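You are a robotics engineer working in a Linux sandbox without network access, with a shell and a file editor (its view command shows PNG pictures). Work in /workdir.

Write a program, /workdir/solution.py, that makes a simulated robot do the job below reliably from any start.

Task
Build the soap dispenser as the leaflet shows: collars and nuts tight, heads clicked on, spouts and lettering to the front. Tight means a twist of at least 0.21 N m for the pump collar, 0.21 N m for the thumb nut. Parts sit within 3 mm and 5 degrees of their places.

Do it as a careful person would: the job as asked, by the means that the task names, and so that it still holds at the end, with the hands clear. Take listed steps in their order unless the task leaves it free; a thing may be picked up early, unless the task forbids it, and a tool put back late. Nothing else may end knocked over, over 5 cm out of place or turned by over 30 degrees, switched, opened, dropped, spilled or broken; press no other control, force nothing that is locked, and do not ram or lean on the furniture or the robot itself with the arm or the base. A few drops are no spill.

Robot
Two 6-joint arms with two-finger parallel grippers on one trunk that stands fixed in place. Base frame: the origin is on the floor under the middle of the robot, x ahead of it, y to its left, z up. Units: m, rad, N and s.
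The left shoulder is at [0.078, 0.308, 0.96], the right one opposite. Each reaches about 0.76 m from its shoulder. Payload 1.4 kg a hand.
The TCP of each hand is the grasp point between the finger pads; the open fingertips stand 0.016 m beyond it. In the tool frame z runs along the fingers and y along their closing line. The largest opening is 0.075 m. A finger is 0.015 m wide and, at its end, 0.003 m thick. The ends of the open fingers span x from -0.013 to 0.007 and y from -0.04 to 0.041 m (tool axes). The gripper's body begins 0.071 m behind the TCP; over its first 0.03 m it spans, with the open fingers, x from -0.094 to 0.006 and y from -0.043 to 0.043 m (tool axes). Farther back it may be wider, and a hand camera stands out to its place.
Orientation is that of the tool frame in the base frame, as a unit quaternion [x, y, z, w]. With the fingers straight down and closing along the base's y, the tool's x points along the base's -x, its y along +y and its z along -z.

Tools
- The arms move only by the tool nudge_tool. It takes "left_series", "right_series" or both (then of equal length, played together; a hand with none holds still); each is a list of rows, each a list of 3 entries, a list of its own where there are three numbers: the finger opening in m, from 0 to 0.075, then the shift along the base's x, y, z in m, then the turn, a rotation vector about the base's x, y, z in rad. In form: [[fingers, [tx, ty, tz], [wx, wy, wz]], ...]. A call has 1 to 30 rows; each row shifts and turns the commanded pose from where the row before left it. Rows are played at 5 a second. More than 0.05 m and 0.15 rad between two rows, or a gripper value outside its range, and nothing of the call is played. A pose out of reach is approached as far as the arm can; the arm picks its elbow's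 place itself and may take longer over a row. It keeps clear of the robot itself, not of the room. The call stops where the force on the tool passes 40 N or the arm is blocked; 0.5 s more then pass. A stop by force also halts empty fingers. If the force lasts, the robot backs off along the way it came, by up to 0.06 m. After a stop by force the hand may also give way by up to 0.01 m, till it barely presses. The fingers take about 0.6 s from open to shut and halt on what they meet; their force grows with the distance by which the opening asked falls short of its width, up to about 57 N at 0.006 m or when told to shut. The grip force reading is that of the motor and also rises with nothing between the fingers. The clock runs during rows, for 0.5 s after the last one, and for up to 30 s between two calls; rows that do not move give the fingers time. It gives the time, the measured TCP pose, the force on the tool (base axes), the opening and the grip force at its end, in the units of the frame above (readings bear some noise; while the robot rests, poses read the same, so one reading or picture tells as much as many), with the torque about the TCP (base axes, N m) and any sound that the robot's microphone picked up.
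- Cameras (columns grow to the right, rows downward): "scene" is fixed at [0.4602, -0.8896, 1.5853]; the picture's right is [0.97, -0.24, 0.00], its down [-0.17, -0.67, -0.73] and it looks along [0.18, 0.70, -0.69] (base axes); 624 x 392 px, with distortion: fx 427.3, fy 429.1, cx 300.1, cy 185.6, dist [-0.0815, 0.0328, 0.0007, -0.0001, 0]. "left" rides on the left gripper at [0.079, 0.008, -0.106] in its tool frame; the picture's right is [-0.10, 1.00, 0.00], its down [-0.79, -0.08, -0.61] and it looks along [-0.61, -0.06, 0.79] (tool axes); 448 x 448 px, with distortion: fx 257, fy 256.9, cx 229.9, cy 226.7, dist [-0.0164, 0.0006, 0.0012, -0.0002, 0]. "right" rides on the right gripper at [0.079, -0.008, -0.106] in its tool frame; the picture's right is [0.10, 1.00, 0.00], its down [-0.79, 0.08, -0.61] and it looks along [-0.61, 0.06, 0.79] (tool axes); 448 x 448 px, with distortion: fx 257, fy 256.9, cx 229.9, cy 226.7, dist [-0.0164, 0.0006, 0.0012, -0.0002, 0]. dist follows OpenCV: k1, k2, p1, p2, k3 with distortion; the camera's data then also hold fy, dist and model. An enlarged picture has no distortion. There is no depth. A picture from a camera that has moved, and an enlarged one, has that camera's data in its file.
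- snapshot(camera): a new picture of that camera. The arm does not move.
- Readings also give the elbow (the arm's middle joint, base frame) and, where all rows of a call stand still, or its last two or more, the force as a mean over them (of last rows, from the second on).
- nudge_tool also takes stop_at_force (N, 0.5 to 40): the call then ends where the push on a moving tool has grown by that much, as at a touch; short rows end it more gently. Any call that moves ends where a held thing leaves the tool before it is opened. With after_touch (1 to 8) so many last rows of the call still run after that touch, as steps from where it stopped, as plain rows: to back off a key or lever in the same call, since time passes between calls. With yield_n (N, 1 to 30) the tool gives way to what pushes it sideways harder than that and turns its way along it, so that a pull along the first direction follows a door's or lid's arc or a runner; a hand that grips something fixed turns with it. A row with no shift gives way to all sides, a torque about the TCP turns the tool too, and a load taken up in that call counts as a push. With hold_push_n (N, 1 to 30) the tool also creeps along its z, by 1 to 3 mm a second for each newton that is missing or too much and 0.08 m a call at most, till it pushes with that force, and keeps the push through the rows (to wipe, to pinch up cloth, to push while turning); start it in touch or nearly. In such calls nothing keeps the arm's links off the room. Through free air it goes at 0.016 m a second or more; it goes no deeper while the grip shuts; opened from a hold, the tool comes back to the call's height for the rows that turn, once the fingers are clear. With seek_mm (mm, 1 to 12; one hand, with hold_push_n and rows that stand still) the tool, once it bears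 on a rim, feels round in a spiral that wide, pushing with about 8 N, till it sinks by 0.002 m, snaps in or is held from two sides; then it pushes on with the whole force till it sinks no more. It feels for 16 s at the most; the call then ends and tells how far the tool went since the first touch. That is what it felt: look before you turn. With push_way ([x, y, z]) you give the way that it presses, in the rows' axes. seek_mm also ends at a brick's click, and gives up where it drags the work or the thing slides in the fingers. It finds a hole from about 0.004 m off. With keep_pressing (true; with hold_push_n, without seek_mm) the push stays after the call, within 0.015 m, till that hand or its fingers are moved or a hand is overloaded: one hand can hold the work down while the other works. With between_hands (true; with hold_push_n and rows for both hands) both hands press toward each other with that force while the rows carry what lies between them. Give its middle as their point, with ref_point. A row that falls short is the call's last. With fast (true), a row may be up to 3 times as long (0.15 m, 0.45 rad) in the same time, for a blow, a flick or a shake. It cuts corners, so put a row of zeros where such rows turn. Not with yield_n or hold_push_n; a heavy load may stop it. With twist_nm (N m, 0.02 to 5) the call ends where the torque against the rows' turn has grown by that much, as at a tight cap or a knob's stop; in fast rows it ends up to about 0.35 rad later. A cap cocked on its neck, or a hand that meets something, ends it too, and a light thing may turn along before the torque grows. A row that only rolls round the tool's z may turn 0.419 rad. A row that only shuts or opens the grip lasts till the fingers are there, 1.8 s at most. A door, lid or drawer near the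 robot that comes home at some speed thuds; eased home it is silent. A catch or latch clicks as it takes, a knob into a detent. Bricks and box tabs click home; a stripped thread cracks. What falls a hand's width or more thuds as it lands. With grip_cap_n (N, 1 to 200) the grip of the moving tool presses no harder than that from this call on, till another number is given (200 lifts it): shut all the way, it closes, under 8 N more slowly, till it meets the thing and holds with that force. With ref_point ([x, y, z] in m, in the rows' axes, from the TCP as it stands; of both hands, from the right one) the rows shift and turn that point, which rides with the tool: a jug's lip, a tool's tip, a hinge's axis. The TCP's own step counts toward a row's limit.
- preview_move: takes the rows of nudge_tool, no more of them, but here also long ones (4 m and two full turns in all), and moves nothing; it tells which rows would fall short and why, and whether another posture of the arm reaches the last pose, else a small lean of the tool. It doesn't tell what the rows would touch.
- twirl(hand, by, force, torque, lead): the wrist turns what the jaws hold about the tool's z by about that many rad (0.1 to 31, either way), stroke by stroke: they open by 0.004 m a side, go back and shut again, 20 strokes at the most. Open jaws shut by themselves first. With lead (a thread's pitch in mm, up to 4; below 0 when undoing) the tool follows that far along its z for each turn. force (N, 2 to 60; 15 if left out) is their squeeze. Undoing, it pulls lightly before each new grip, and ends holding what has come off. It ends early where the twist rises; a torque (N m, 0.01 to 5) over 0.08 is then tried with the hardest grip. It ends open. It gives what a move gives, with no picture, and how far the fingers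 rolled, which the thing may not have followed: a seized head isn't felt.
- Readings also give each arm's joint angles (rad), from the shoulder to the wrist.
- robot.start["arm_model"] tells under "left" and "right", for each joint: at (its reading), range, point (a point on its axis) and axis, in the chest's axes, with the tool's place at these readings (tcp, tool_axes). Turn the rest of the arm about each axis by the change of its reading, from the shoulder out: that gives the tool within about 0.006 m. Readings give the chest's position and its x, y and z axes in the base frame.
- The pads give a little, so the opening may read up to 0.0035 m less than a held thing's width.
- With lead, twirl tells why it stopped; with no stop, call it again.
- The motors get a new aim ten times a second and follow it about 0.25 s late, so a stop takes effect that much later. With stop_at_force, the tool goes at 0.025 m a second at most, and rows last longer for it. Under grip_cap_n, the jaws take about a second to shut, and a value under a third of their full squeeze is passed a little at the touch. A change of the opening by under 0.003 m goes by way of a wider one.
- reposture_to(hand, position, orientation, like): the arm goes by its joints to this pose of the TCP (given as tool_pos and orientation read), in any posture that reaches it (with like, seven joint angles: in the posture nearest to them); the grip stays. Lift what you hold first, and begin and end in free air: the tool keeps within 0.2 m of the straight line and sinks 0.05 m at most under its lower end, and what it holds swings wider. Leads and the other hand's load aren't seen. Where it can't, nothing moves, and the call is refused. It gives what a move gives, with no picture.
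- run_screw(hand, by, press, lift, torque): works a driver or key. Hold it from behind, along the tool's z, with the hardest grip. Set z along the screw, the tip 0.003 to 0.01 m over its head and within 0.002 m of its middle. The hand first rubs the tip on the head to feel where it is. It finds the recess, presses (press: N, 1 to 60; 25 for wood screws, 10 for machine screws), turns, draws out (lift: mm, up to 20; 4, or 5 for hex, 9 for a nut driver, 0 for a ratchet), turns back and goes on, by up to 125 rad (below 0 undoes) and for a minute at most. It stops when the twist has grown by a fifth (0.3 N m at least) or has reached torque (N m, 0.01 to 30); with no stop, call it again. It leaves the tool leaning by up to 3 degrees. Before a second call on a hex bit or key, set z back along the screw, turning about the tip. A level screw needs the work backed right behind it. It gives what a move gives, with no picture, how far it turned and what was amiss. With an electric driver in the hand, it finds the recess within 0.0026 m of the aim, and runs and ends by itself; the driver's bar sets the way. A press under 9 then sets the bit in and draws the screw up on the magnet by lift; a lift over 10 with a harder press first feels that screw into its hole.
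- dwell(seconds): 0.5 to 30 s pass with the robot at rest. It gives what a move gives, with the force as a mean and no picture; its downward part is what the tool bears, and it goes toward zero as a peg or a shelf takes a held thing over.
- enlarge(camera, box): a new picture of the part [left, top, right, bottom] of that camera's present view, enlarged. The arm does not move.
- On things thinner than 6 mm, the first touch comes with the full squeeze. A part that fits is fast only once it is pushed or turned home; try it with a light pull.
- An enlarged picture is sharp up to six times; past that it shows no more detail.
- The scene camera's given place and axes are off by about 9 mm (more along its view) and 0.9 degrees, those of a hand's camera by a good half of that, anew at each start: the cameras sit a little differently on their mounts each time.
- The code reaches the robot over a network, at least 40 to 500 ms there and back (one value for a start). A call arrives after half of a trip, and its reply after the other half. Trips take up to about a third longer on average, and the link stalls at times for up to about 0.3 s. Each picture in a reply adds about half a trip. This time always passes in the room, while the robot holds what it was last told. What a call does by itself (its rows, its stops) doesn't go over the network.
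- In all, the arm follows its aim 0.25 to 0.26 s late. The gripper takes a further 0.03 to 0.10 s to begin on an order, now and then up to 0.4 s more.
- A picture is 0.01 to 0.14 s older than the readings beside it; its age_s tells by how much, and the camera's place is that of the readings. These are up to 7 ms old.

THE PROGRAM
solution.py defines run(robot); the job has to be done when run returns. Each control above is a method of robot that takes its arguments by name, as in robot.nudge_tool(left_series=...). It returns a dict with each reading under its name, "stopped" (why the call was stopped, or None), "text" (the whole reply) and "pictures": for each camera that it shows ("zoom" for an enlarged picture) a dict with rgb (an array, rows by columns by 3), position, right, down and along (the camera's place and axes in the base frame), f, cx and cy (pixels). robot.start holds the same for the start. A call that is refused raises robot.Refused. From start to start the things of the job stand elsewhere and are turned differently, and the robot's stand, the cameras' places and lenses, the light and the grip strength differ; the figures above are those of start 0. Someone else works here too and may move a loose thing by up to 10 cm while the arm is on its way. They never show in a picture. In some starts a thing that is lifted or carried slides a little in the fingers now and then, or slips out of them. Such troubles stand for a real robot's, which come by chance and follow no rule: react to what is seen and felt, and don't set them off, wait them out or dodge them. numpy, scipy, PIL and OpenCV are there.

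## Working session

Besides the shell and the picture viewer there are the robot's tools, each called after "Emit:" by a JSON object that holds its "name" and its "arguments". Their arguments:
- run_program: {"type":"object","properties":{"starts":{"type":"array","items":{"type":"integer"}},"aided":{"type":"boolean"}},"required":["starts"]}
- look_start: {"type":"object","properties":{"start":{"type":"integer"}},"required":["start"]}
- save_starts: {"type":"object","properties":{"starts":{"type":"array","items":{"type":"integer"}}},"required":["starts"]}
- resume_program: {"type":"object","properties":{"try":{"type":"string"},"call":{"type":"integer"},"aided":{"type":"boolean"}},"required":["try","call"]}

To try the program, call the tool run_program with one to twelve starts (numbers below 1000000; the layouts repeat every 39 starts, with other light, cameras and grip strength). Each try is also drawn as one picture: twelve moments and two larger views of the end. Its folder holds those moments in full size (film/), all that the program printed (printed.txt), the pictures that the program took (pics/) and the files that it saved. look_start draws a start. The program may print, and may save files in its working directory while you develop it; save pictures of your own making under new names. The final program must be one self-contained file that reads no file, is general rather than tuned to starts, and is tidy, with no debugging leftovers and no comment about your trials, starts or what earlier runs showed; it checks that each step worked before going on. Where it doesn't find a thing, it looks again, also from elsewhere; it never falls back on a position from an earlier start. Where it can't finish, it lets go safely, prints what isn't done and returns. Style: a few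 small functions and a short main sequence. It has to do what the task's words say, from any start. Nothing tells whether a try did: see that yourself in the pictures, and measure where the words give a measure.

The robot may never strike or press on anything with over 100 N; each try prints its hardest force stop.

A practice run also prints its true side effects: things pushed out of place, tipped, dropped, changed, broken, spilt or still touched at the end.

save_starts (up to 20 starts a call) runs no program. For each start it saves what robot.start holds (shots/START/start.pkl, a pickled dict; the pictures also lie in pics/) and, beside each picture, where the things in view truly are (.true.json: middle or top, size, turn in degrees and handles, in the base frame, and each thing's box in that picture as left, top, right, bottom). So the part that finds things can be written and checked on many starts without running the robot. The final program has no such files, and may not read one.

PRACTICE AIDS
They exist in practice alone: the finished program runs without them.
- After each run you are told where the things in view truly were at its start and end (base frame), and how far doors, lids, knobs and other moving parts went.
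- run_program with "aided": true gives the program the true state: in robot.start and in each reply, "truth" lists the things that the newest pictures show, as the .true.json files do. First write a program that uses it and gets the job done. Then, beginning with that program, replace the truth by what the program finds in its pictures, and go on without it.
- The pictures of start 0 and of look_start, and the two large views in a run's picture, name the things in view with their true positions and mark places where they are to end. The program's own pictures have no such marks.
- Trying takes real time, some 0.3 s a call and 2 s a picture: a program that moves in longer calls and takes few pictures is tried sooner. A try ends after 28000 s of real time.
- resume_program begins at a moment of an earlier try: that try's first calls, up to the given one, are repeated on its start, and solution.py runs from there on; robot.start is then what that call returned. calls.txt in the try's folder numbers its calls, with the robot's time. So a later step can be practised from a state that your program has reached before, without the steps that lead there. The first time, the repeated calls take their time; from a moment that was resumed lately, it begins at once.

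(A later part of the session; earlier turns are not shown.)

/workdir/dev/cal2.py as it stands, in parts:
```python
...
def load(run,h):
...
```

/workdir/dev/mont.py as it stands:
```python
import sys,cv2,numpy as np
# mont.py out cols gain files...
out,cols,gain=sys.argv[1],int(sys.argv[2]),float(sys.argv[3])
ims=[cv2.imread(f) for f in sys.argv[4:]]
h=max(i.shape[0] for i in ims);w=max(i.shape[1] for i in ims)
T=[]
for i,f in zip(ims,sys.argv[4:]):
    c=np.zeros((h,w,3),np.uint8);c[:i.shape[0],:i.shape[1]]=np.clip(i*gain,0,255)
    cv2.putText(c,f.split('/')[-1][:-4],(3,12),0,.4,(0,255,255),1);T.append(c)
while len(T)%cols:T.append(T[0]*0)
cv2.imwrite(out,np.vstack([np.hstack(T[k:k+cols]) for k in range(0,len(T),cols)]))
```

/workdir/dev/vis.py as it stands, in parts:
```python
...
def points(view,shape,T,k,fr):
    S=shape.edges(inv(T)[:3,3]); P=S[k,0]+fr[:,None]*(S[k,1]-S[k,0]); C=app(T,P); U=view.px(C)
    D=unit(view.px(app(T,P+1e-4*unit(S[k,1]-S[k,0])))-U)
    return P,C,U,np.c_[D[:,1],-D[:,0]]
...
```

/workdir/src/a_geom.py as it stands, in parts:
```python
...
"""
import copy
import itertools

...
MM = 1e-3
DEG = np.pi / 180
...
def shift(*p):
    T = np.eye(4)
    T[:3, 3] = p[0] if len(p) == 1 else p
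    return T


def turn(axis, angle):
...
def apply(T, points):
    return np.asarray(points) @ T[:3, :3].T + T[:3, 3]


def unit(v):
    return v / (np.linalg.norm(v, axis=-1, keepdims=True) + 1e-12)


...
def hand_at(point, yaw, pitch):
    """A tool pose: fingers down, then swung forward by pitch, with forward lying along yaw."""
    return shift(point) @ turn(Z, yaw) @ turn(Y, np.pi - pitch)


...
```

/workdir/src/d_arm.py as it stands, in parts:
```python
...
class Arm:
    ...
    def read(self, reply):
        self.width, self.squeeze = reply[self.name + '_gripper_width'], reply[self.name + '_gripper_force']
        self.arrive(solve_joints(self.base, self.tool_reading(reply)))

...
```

```bash
cd /workdir
python3 - <<'E'
import json,pickle,numpy as np
for s in range(20):
    T={}
    for c in('scene','left','right'):
        for t in json.load(open(f'shots/{s}/pics/000_{c}.true.json'))['things']: T[t['name'],tuple(t['centre'])]=t
    g=lambda n:sorted([t for t in T.values() if n in t['name']],key=lambda t:t['centre'][1])
    sc=pickle.load(open(f'shots/{s}/start.pkl','rb'))['pictures']['scene']
    f=lambda t:'(%.3f %.3f %d%s)'%(*t['centre'][:2],(t['yaw']+90+180)%360-180,'L' if t['tilt']>45 else '')
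    i=g('insert'); print(s,'sc',np.round(sc['position'],2),'rack',f(i[len(i)//2]) if i else None,'bar',*map(f,g('lock')),'br',*map(f,g('bracket')),'bot',*map(f,g('refill')))
E
cat dev/e6.py; python3 dev/mont.py dev/v.png 3 1.3 shots/{1,3,5,7,9,11,13,15,17}/pics/000_scene.png
```

```text
0 sc [ 0.46 -0.89  1.59] rack (0.645 -0.385 0) bar (0.487 0.247 -4) br (0.604 -0.101 -4) bot (0.426 -0.025 150) (0.754 0.148 -38L) (0.645 0.270 -86)
1 sc [ 0.4  -0.99  1.45] rack (0.545 -0.385 0) bar (0.353 0.225 0) br (0.375 -0.098 165) bot (0.487 0.007 52L) (0.614 0.143 101) (0.649 0.242 -155)
2 sc [ 0.08 -1.    1.92] rack (0.495 -0.385 0) bar (0.303 0.225 0) br (0.416 -0.080 -5) bot (0.326 0.030 -172) (0.568 0.161 48L) (0.495 0.424 -45)
3 sc [ 0.1  -1.09  1.72] rack (0.595 -0.335 0) bar (0.410 0.277 4) br (0.511 -0.041 -28) bot (0.536 0.210 -147) (0.680 0.386 -81L) (0.599 0.517 -120L)
4 sc [-0.49 -1.11  2.04] rack (0.495 -0.285 0) bar (0.303 0.325 0) br (0.413 0.017 170) bot (0.294 0.134 118) (0.564 0.261 151) (0.276 0.528 -7)
5 sc [ 0.29 -0.89  1.51] rack (0.545 -0.335 0) bar (0.343 0.308 0) br (0.421 -0.101 -73) bot (0.332 0.065 -30) (0.651 0.150 62) (0.601 0.246 55)
6 sc [ 0.2  -0.64  1.71] rack (0.645 -0.385 0) bar (0.453 0.225 0) br (0.570 -0.098 15) bot (0.444 -0.151 172) (0.754 0.196 40) (0.534 0.432 129)
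7 sc [ 0.26 -0.59  1.77] rack (0.645 -0.285 0) bar (0.453 0.325 0) br (0.422 0.017 -6) bot (0.750 0.229 -21) (0.764 0.370 86) (0.671 0.514 -50)
8 sc [0.08 0.18 1.86] rack (0.545 -0.235 0) bar (0.351 0.383 -1) br (0.424 0.036 119) bot (0.465 0.181 -120) (0.618 0.427 89) (0.505 0.463 164)
9 sc [ 0.19 -0.57  1.73] rack (0.545 -0.285 0) bar (0.353 0.325 0) br (0.422 -0.020 117) bot (0.649 0.197 -114) (0.544 0.291 38) (0.385 0.512 102)
10 sc [ 0.32 -0.75  1.74] rack (0.595 -0.385 0) bar (0.403 0.225 0) br (0.404 -0.077 -16) bot (0.540 0.186 138) (0.652 0.243 -105) (0.700 0.342 58)
11 sc [ 0.4  -0.74  1.72] rack (0.595 -0.385 0) bar (0.397 0.232 0) br (0.529 -0.079 7) bot (0.424 -0.058 -32) (0.698 0.165 78) (0.530 0.438 -1L)
12 sc [-0.17 -1.18  1.6 ] rack (0.495 -0.385 0) bar (0.303 0.225 0) br (0.444 -0.091 -4) bot (0.279 -0.031 105) (0.588 0.215 80L) (0.587 0.281 -32L)
13 sc [ 0.39 -0.75  1.62] rack (0.645 -0.335 0) bar (0.447 0.300 -1) br (0.531 -0.070 60) bot (0.454 0.091 62) (0.743 0.203 86) (0.575 0.353 9)
14 sc [-0.02  0.48  1.73] rack (0.545 -0.335 0) bar (0.353 0.269 -1) br (0.431 -0.037 122) bot (0.627 0.196 50) (0.626 0.358 77) (0.639 0.468 -72)
15 sc [-0.57 -0.89  2.07] rack (0.545 -0.235 0) bar (0.353 0.375 0) br (0.444 0.054 15) bot (0.328 0.126 -91) (0.293 0.463 1) (0.525 0.498 -106)
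16 sc [ 0.19 -0.8   1.65] rack (0.645 -0.435 0) bar (0.442 0.186 2) br (0.446 -0.145 14) bot (0.726 0.131 128) (0.571 0.243 -51) (0.718 0.264 -52)
17 sc [-0.09 -0.74  1.67] rack (0.495 -0.435 0) bar (0.303 0.175 0) br (0.372 -0.148 -81) bot (0.302 -0.031 162) (0.435 -0.019 71) (0.517 0.411 84L)
18 sc [ 0.13 -0.96  1.55] rack (0.495 -0.435 0) bar (0.303 0.175 0) br (0.414 -0.134 -2) bot (0.278 -0.014 -101) (0.583 0.133 -67) (0.502 0.404 -34)
19 sc [-0.11 -1.29  1.97] rack (0.595 -0.285 0) bar (0.434 0.339 -6) br (0.478 -0.043 120) bot (0.685 0.279 -118) (0.715 0.434 -38L) (0.557 0.560 -89L)
def run(robot):
    x=X(robot); R='right';L='left'
    def truth(n):
        r=robot.snapshot(camera='scene'); t=[t for t in r['truth'] if n in t['name']]
        return t[0] if t else None
    def show(t,h=R):
        r=x.last; print(t,'%.1f'%r['time'],np.round((ik(h,x.cmd[h])-x.q(h))*1e3).astype(int),r[h+'_tool_pos'],r[h+'_force'],r[h+'_ft_torque'],r[h+'_gripper_width'],r[h+'_gripper_force'])
    b=[t for t in robot.start['truth'] if 'bracket' in t['name']][0]; print(b)
    B=tr(*b['centre'][:2],.75)@rot(2,np.radians(b['yaw']+90))@rot(2,-np.pi/2)@tr(0,.006,0)
    if b['centre'][0]<.5:
        P=(B@[0,.029,.06,1])[:3]; yaw=b['yaw']+180; pose=lambda p,y,t,f=globals()['pose']:f(p,y,10)
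        x.go(R,pose(P+[0,0,.12],yaw,0)); x.g[R]=.04; x.go(R,pose(P+[0,0,.01],yaw,0),hold=3); show('at')
        x.g[R]=0; x.play(R,[x.cmd[R]]*4); show('shut')
        for dz in (.02,.03,.04,.05,.06,.08): x.go(R,pose(P+[0,0,dz],yaw,0),hold=3); show('up')
        print(truth('bracket')); x.pic(R)
        x.go(R,pose(P+[-.03,0,.08],yaw+40,0),hold=3); show('turned'); print(truth('bracket'))
        x.go(R,pose(P+[-.03,0,.01],yaw+40,0),hold=3); show('down')
        x.g[R]=.04; x.play(R,[x.cmd[R]]*4); x.go(R,pose(P+[-.03,0,.15],yaw+40,0)); print(truth('bracket'))
    else:
        pose=globals()['pose']
        P=min([(B@[s*.124,0,.07,1])[:3] for s in(-1,1)],key=lambda p:np.hypot(p[0]-.06,p[1]+.3)); az=np.degrees(np.arctan2(P[1]+.3,P[0]-.06)); d=np.array([np.cos(np.radians(az)),np.sin(np.radians(az)),0])
        x.go(R,pose(P+[0,0,.15]-.05*d,az,40)); x.go(R,pose(P+[0,0,.02]-.05*d,az,40)); x.go(R,pose(P+[0,0,.005],az,40),hold=3); show('at'); x.pic(R)
        x.g[R]=0; x.play(R,[x.cmd[R]]*4); show('shut')
        for k in range(1,10): x.go(R,pose(P+[-.02*k,0,.005],az,40),hold=0); show('drag')
        print(truth('bracket')); x.pic(R)
        x.go(R,pose(P+[-.17,0,.005],az,40))
        x.g[R]=.075; x.play(R,[x.cmd[R]]*4); x.go(R,pose(P+[-.17,0,.15],az,40)); print(truth('bracket'))
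```

View /workdir/dev/v.png

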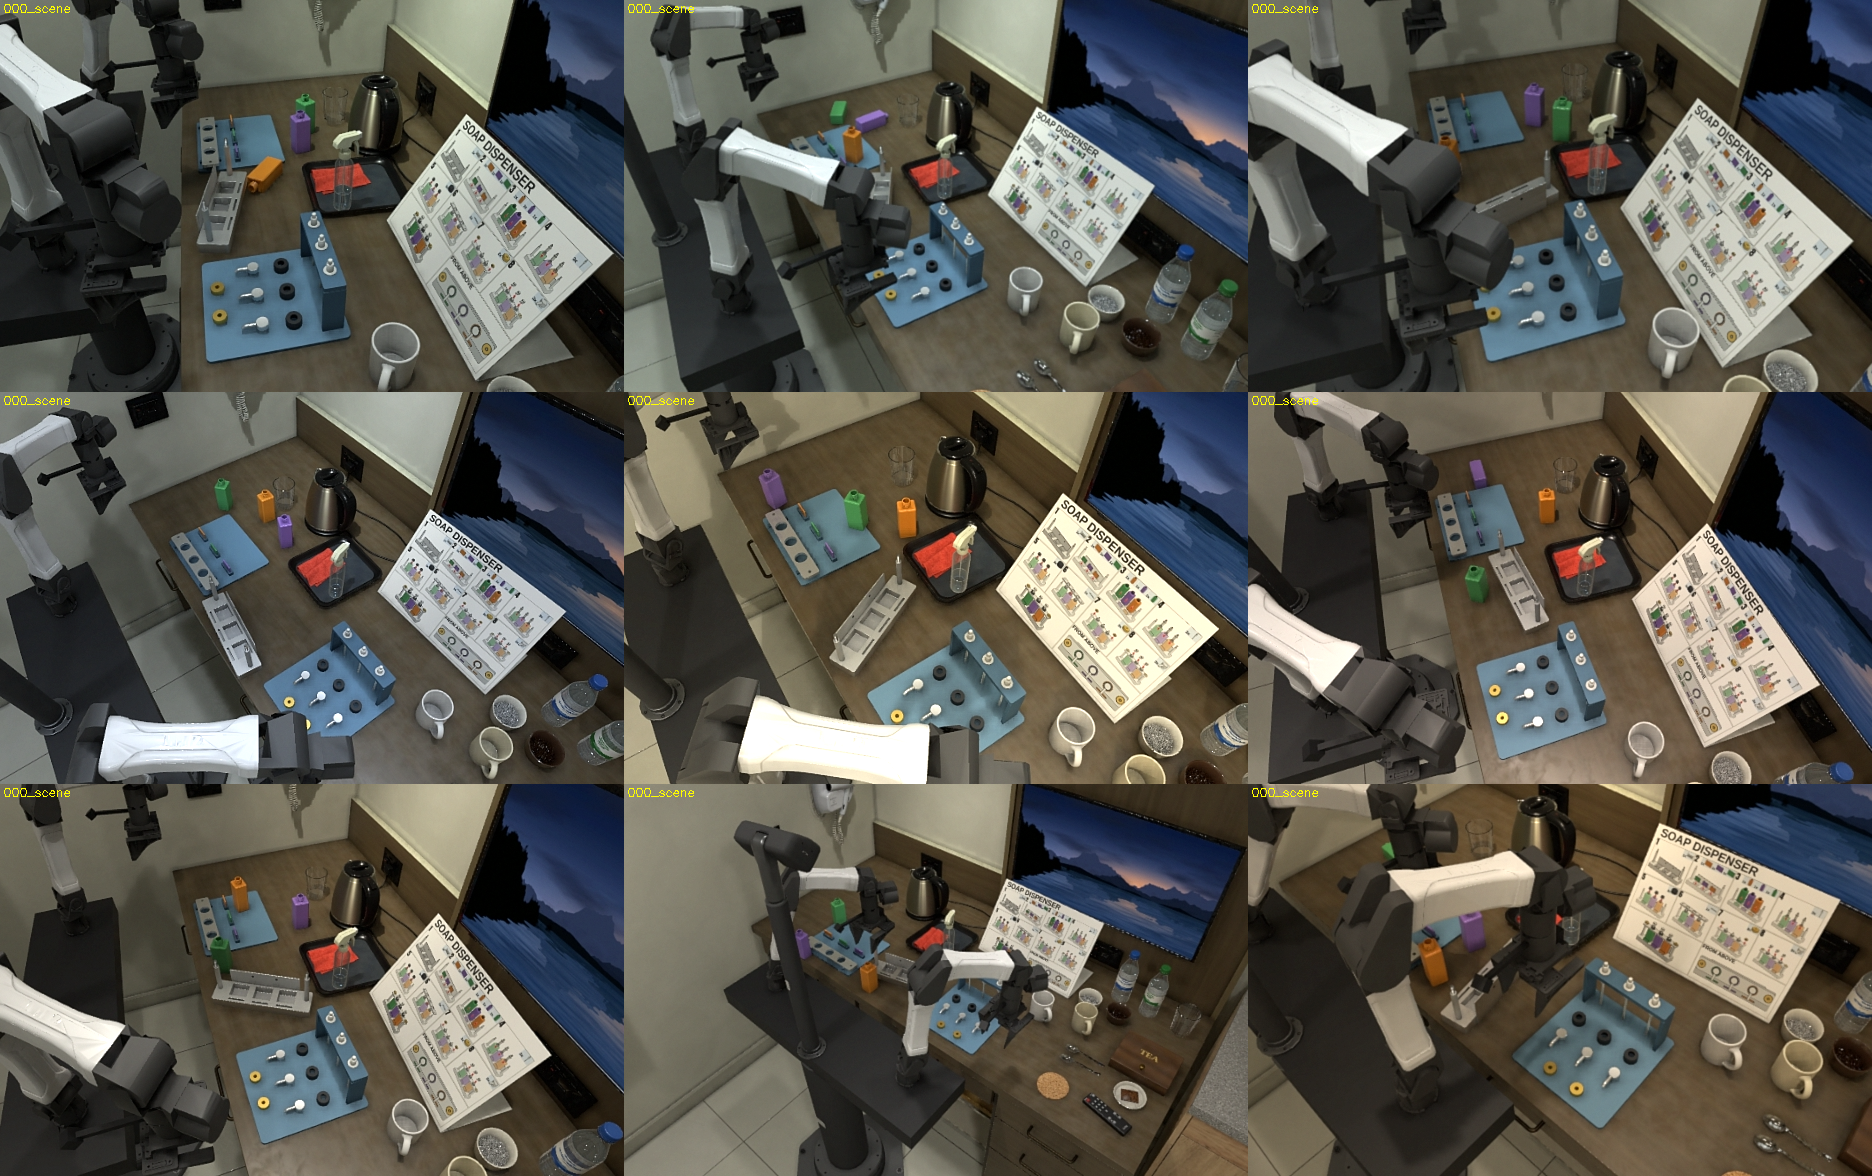

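```bash
cd /workdir; cat > src/b_shape.py <<'E'


# ---------------------------------------------------------------- models of things (given in mm)

def circle(radius, z, x=0., y=0., count=40):
    t = np.linspace(0, 2 * np.pi, count, endpoint=False)
    return np.c_[x + radius * np.cos(t), y + radius * np.sin(t), np.full(count, z)]


def oblong(xs, ys, z, radius=0.):
    corners = np.array([[xs[1], ys[1]], [xs[0], ys[1]], [xs[0], ys[0]], [xs[1], ys[0]]])
    centres = corners - radius * np.array([[1, 1], [-1, 1], [-1, -1], [1, -1]])
    t = (np.arange(4)[:, None] + np.linspace(0, 1, 5 if radius else 1)) * np.pi / 2
    flat = (centres[:, None] + radius * np.stack([np.cos(t), np.sin(t)], 2)).reshape(-1, 2)
    return np.c_[flat, np.full(len(flat), z)]


def about(middle, half):
    return middle - half, middle + half


class Shape:
    """Convex solids, whose outlines show as edges, and creases drawn on them."""

    def __init__(self, colour=None, turns=1):
        self.colour, self.turns = colour, [turn(Z, 2 * np.pi * k / turns) for k in range(turns)]
        self.points, self.creases, self.solids = np.zeros((0, 3)), np.zeros((0, 2), int), []
        self.blocks, self.cloud, self.core = np.zeros((0, 7)), np.zeros((0, 3)), np.zeros((0, 3))
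        self.rests, self.grips = [np.eye(4)], []

    def add(self, points):
        self.points = np.r_[self.points, np.asarray(points) * MM]
        return np.arange(len(self.points) - len(points), len(self.points))

    def crease(self, points, closed=True):
        ids = self.add(points)
        self.creases = np.r_[self.creases, np.c_[ids, np.roll(ids, -1)][:len(ids) if closed else -1]]
        return self

    def solid(self, *parts, rounding=0., outlined=True):
        """Adds the hull of these points, a rounded block around it, and points all over and well inside it."""
        ids = self.add(np.concatenate(parts))
        planes = np.unique(ConvexHull(self.points[ids]).equations.round(6), axis=0)
        self.solids.append((ids, planes, outlined))
        low, high = self.points[ids].min(0), self.points[ids].max(0)
        self.blocks = np.r_[self.blocks, [[*(low + high) / 2, *(high - low) / 2, rounding * MM]]]
        grid = np.array(list(itertools.product(*(np.linspace(a, b, min(int((b - a) / .014) + 3, 21))
                                                 for a, b in zip(low, high)))))
        grid = grid[(grid @ planes[:, :3].T + planes[:, 3]).max(1) < 2 * MM]
        self.cloud = np.r_[self.cloud, grid]
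        some = np.random.default_rng(0).choice(grid, int(2.5 * len(grid) ** .45))
        self.core = np.r_[self.core, some + np.clip((low + high) / 2 - some, -.005, .005) * .6]
        return self

    def box(self, xs, ys, zs, radius=0.):
        low, high = (oblong(xs, ys, z, radius) for z in zs)
        if not radius:
            for edge in zip(low, high):
                self.crease(edge, closed=False)
        return self.solid(low, high, rounding=radius).crease(high).crease(low)

    def lathe(self, *profile, x=0., y=0., rims=()):
        """A convex turned solid through (radius, z) points; rims lists the points that show as creases."""
        for i in rims:
            self.crease(circle(*profile[i], x, y))
        return self.solid(*(circle(*point, x, y) for point in profile), rounding=max(profile)[0])

    def pipe(self, start, end, radius):
        ring = circle(radius, 0, count=16)
        ring = ring[:, :1] * [0, 1, 0] + ring[:, 1:2] * np.cross(unit(np.subtract(end, start)), [0, 1, 0])
        return self.solid(start + ring, end + ring)

    def middle(self):
        return (self.points.min(0) + self.points.max(0)) / 2

    def lying(self, *leans):
        """Adds ways to rest on a floor, each as a turn about the thing's own z and a tilt, in degrees."""
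        for spin, tilt in leans:
            T = turn(Y, tilt * DEG) @ turn(Z, spin * DEG) @ shift(-self.middle())
            self.rests.append(shift(0, 0, -apply(T, self.points)[:, Z].min()) @ T)
        return self

    def held(self, point, width, yaws, pitches, cost=0.):
        """Adds grips that pinch the thing about this point."""
        for yaw, pitch in itertools.product(yaws, pitches):
            tool = hand_at(np.array(point) * MM, yaw * DEG, pitch * DEG) @ shift(-PINCH)
            self.grips.append(Grip(tool, width * MM, cost))
        return self

    def distance(self, points):
        centres, halves, rounding = self.blocks[:, :3], self.blocks[:, 3:6], self.blocks[:, 6]
        outside = lambda a, b: np.hypot(np.maximum(a, 0), np.maximum(b, 0)) + np.minimum(np.maximum(a, b), 0)
        x, y, z = np.moveaxis(abs(points[..., None, :] - centres) - halves, -1, 0)
        return outside(outside(x + rounding, y + rounding) - rounding, z).min(-1)

    def hides(self, points, eye, grow):
        """Which of these points cannot be seen from the eye when the solids are grown."""
        hidden, rays = np.zeros(len(points), bool), unit(points - eye)
        middles, radii = self.blocks[:, :3] - eye, np.linalg.norm(self.blocks[:, 3:6], axis=1) + .003
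        grazed = (middles ** 2).sum(1) - (rays @ middles.T) ** 2 < radii ** 2
        for k in np.flatnonzero(grazed.any(0)):
            near, planes = grazed[:, k], self.solids[k][1]
            at_point = points[near] @ planes[:, :3].T + planes[:, 3] - grow
            at_eye = planes[:, :3] @ eye + planes[:, 3] - grow
            crossing = at_point / (at_point - at_eye + 1e-12)
            enters = np.where(at_point > 0, np.where(at_eye > 0, 2, crossing), 0).max(1)
            leaves = np.where((at_eye > 0) & (at_point <= 0), crossing, 1).min(1)
            hidden[near] |= enters < leaves
        return hidden


# ---------------------------------------------------------------- the hand

Grip = collections.namedtuple('Grip', 'tool width cost')
WIDEST = .075
PINCH = np.array([-1, 0, 9]) * MM     # the spot on the pads that meets a part
FINGER_EDGE = np.array([(-59.7, 2.9, -47), (-17.2, .1, .1), (-4.2, 0, 14.2), (6, .1, 14.9), (6.4, 2.8, 16),
                        (6.6, 7.8, -12.6), (6.6, 15.8, -31.9)])
FINGER_BALLS = np.array([(5, 14.5, 1.5), (-3, 13, 1.5), (4.5, 6, 2), (-9, 6, 2), (4, -3, 2.5), (-6, -3, 2.5),
                         (-17, -3, 2), (3, -13, 4), (-11, -13, 4), (-26, -13, 3), (0, -30, 6), (-18, -30, 6),
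                         (-40, -30, 5), (-3, -52, 9), (-28, -52, 9), (-56, -52, 9)])
BODY_BALLS = np.array([(x, y, -93, 23) for x in (-72, -44, -16) for y in (-21, 21)] + [
    (-44, 0, -130, 36), (-44, 0, -170, 40), (20, 0, -125, 12), (55, 0, -120, 12), (86, 0, -114, 24)])


@functools.lru_cache(None)
def hand_shape(opening):
    """The hand as its camera sees it, at an opening in mm."""
    shape = Shape()
    tip = [(-4.2, 0, 14.2), (6.4, 0, 16), (6.4, 2.8, 16), (-17.2, 0, 0)]
    neck = [(6.6, 0, -12.6), (6.6, 7.8, -12.6), (-28.6, 0, -12.6)]
    root = [(6.6, 0, -56), (6.6, 27, -56), (-68, 2, -56), (-68, 20, -56)]
    for side in 1, -1:
        edge, *rings = ((np.array(ring) + [0, opening / 2, 0]) * [1, side, 1] for ring in (FINGER_EDGE, tip, neck, root))
        shape.crease(edge, closed=False).solid(*rings[:2], outlined=False).solid(*rings[1:], outlined=False)
    return shape.solid(*(oblong((-94, 10), (-70, 70), z) for z in (-60, -75)), outlined=False)


def hand_balls(opening):
    """Spheres (x, y, z, radius) that fill the hand."""
    x, z, radius = FINGER_BALLS.T * MM
    return np.concatenate([np.c_[x, side * (opening / 2 + radius), z, radius] for side in (1, -1)] + [BODY_BALLS * MM])


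# ---------------------------------------------------------------- the kit

AROUND, SQUARE, STEEP = range(0, 360, 15), range(0, 360, 90), (8, 15, 22, 30, 38, 46)
ROWS = {'green': 68, 'purple': 0, 'orange': -68}
POSTS = 124, -124


def bracket_shape():
    shape = Shape('grey').box((-43, 28), (-138, 138), (0, 28), 5).box((28, 30.7), (-100, 100), (0, 77.2))
    for y in ROWS.values():
        shape.crease(oblong(about(0, 21.9), about(y, 24.9), 28)).crease(oblong(about(-34, 2.9), about(y, 22.9), 28))
    for y in POSTS:
        shape.lathe((7, 28), (7, 115.6), y=y, rims=[1]).lathe((4, 115.6), (4, 135.3), (3.3, 136), y=y)
        shape.held((0, y, 80), 14, AROUND, (10, 20, 30, 40, 50, 60), .5)
    return shape.held((29.3, 0, 58), 2.7, (90, 270), (8, 15))


def plate_shape(colour):
    shape = Shape(colour).box((-1.95, 1.95), (-21.9, 21.9), (0, 29.9)).lying((0, 90), (180, 90))
    return shape.held((0, 0, 24), 44, (0,), STEEP).held((0, 0, 24), 4, (90, 270), STEEP, .7)


def refill_shape(colour):
    rings = [oblong(about(0, 16.1 + 5 * np.sin(t)), about(0, 19.1 + 5 * np.sin(t)), z, 5 * np.sin(t) + .01)
             for t in np.linspace(0, np.pi / 2, 4) for z in (5 - 5 * np.cos(t), 104 + 5 * np.cos(t))]
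    shape = Shape(colour, 2).solid(*rings, rounding=5).lathe((11.4, 109), (11.4, 123), (10.9, 124))
    shape.crease(circle(8.5, 124)).lying((0, 90), (90, 90))
    for z, cost in (88, 0), (62, .2), (30, .8):
        shape.held((0, 0, z), 48, (0, 180), range(-180, 180, 12), cost)
        shape.held((0, 0, z), 42, (90, 270), range(-180, 180, 12), cost)
    return shape.held((0, 0, 119), 23, AROUND, (20, 35, 50, 62), 1)


def insert_shape():
    shape = Shape('grey', 24).lathe((2.55, 0), (2.55, 73)).lathe((2.55, 73), (7.5, 83), (7.5, 113))
    shape.lathe((11.6, 113), (11.6, 115), rims=[1]).lathe((6.45, 115), (6.45, 129.8), (5.5, 130.8))
    shape.lathe((3.95, 130.8), (3.95, 138.2), (3.2, 139)).lying((0, 85.4))
    return shape.held((0, 0, 125), 13, AROUND, (22, 30, 38, 46, 54))


def collar_shape():
    shape = Shape('black', 24).lathe((15.5, 0), (15.5, 14.2), (14.5, 17), rims=[2]).crease(circle(7.15, 17))
    return shape.held((0, 0, 11), 31, AROUND, STEEP)


def bar_shape():
    shape = Shape('grey', 2).box((-23, 23), (-138, 138), (0, 8), 6)
    for radius, ys in (17.1, ROWS.values()), (4.55, POSTS):
        for y in ys:
            shape.crease(circle(radius, 8, y=y))
    return shape.held((0, 0, 6), 46, (90, 270), STEEP)


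def nut_shape():
    shape = Shape('gold', 24).lathe((13, 0), (14, 4), (14, 10), (13, 14.2), rims=[3]).crease(circle(4.4, 14.2))
    return shape.held((0, 0, 10.5), 28, AROUND, STEEP)


def head_shape():
    shape = Shape('grey').lathe((12, 9.6), (12, 19.1), (11, 20.2), rims=[1, 2]).lathe((6.4, 0), (6.4, 9.6))
    shape.pipe((-11, 0, 15.8), (-30, 0, 15.8), 3.8).pipe((-30, 0, 15.8), (-36, 0, 11), 3.8)
    return shape.held((0, 0, 15), 24, range(-60, 61, 15), STEEP)


def left_mat_shape():
    shape = Shape('blue').box((-35, 204), (-142.4, 142.4), (-8, 0), 10)
    for y in 100, -100:
        shape.box((-29.8, 29.8), about(y, 5), (0, 8))
    for y in 90, 0, -90:
        shape.box(about(75, 7.7), about(y, 27.7), (0, 10.5), 2)
    return shape


def right_mat_shape():
    shape = Shape('blue').box((-230, 27), (-120, 120), (-8, 0), 9).box((-19.5, 19.5), (-99, 99), (107.5, 117), 3)
    for y in 95.7, -95.7:
        shape.box((-19.5, 19.5), about(y, 3.3), (0, 107.5))
    return shape
E
python3 - <<'E'
import re
p='/workdir/src/a_geom.py'; s=open(p).read()
s=s.replace("import copy\nimport itertools","import collections\nimport copy\nimport functools\nimport itertools"); open(p,'w').write(s)
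E
python3 - <<'E'
import pickle
st=pickle.load(open('/workdir/shots/0/start.pkl','rb')); print(list(st)); print({k:v for k,v in st['pictures']['left'].items() if k!='rgb'}); print(st['text'][:1500])
E
python3 -c "
exec(open('/workdir/dev/lib.py').read())
t=time.time()
for f in (bracket_shape,lambda:plate_shape('green'),lambda:refill_shape('green'),insert_shape,collar_shape,bar_shape,nut_shape,head_shape,left_mat_shape,right_mat_shape,lambda:hand_shape(40)):
    s=f(); print(len(s.points),len(s.cloud),len(s.core),len(s.grips),[len(p) for _,p,_ in s.solids])
print(time.time()-t)"; cat runs/009_start0/printed.txt | head -20; ls runs/010_start12 runs/010_start12/pics | head -30
```

```text
['stopped', 'text', 'time', 'left_tool_pos', 'left_orientation', 'left_force', 'left_ft_torque', 'left_gripper_width', 'left_gripper_force', 'left_joint angles', 'left_elbow', 'right_tool_pos', 'right_orientation', 'right_force', 'right_ft_torque', 'right_gripper_width', 'right_gripper_force', 'right_joint angles', 'right_elbow', 'chest position', 'chest axes', 'pictures', 'arm_model']
{'position': array([0.2099, 0.4297, 1.1053]), 'right': array([0.0835, 0.9965, 0.0062]), 'down': array([ 0.8001, -0.0707,  0.5956]), 'along': array([ 0.594 , -0.0447, -0.8032]), 'f': 257.0, 'cx': 229.9, 'cy': 226.7, 'fy': 256.9, 'dist': array([-0.0164,  0.0006,  0.0012, -0.0002,  0.    ]), 'model': 'radial', 'age_s': 0.016}
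time: 0.0
left_tool_pos: [0.2867, 0.4231, 0.9973]
left_orientation: [-0.007, 1.0, 0.003, -0.01]
left_force: [0.7, 0.3, -0.3]
left_ft_torque: [-0.02, 0.0, 0.0]
left_gripper_width: 0.0747
left_gripper_force: 0.0
left_joint angles: [-0.421, 0.113, 0.0, 1.642, 1.403, 1.585, -0.407]
left_elbow: [0.1059, 0.3192, 1.2199]
right_tool_pos: [0.2299, -0.5, 0.9766]
right_orientation: [0.009, 1.0, -0.004, -0.007]
right_force: [-0.1, -0.6, 0.4]
right_ft_torque: [0.0, -0.02, 0.0]
right_gripper_width: 0.0752
right_gripper_force: 0.0
right_joint angles: [-0.745, 0.086, 0.0, 1.752, 1.311, 1.585, -0.728]
right_elbow: [0.0908, -0.3272, 1.2259]
chest position: [-0.0, 0.0, 0.9601]
chest axes: [[1.0, -0.0002, 0.0], [0.0002, 1.0, 0.0], [0.0, 0.0, 1.0]]
608 1444 146 292 [22, 6, 42, 82, 42, 82]
24 90 18 18 [6]
320 336 45 456 [142, 82]
560 207 63 120 [42, 82, 42, 82, 82]
200 76 17 144 [82]
280 366 35 12 [22]
240 68 16 144 [122]
344 102 40 54 [82, 42, 18, 18]
368 1590 144 0 [22, 6, 6, 22, 22, 22]
208 1803 137 0 [22, 22, 6, 6]
50 766 101 0 [7, 8, 7, 8, 6]
0.21077847480773926
{'name': 'dispenser bracket', 'centre': [0.604, -0.101, 0.818], 'size': [0.276, 0.074, 0.136], 'yaw': -94.0, 'tilt': 0, 'foot_top_z': [0.75, 0.886]}
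at 6.4 [ -4  21 -14  12  -9 -12] [0.6021, -0.2224, 0.8333] [-7.3, -0.8, 1.1] [-0.01, -0.07, 0.03] 0.0752 0.2
shut 9.1 [ -1  21 -12  12  10 -12] [0.6028, -0.2266, 0.8331] [-7.5, -0.7, 0.8] [-0.19, -0.21, 0.05] 0.0135 56.5
drag 10.2 [  4 -26  44  42  10 -17] [0.6017, -0.2263, 0.8323] [10.0, 2.5, -1.2] [-0.34, 0.23, -0.07] 0.0136 57.1
drag 11.2 [  5 -25  34  62  14 -17] [0.5836, -0.2275, 0.8326] [9.6, 2.0, -0.8] [-0.5, 0.01, -0.07] 0.0136 57.1
drag 12.2 [  3 -23  33  64  22 -20] [0.5643, -0.2281, 0.8337] [9.7, 1.4, -1.2] [-0.52, 0.13, -0.01] 0.0137 57.0
drag 13.3 [  3 -16  23  59  24 -21] [0.5399, -0.2289, 0.8317] [9.2, 0.1, -3.1] [-0.16, -0.07, -0.04] 0.0137 56.9
drag 14.3 [  1 -21  29  47  19 -19] [0.5201, -0.2268, 0.8317] [10.2, 2.4, -3.0] [-0.48, 0.07, -0.01] 0.0137 56.7
drag 15.3 [  2 -22  32  47  17 -20] [0.5005, -0.2262, 0.8316] [10.0, 0.0, -2.5] [-0.27, 0.15, 0.04] 0.0137 57.2
drag 16.3 [  1 -18  25  46  24 -16] [0.479, -0.2269, 0.8316] [8.6, 1.4, -2.3] [-0.42, 0.14, -0.15] 0.0137 57.2
drag 17.3 [  3 -15  24  43  22 -18] [0.4578, -0.2273, 0.8316] [9.1, 0.8, -2.3] [-0.4, 0.06, -0.02] 0.0137 57.2
drag 18.4 [  3 -18  22  48  17 -27] [0.4379, -0.2259, 0.8314] [8.3, 1.6, -4.4] [-0.24, 0.14, 0.0] 0.0137 57.4
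{'name': 'dispenser bracket', 'centre': [0.506, -0.118, 0.818], 'size': [0.276, 0.074, 0.136], 'yaw': -125.0, 'tilt': 0, 'foot_top_z': [0.75, 0.886]}
{'name': 'dispenser bracket', 'centre': [0.506, -0.118, 0.818], 'size': [0.276, 0.074, 0.136], 'yaw': -125.0, 'tilt': 0, 'foot_top_z': [0.75, 0.886]}
runs/010_start12:
calls.txt
film
film.png
log.pkl
pics
printed.txt
solution.py

runs/010_start12/pics:
000_left.json
000_left.png
000_right.json
000_right.png
000_scene.json
000_scene.png
005_zoom.json
005_zoom.png
007_zoom.json
007_zoom.png
009_zoom.json
009_zoom.png
013_zoom.json
013_zoom.png
015_zoom.json
015_zoom.png
017_zoom.json
017_zoom.png
020_zoom.json
020_zoom.png
```

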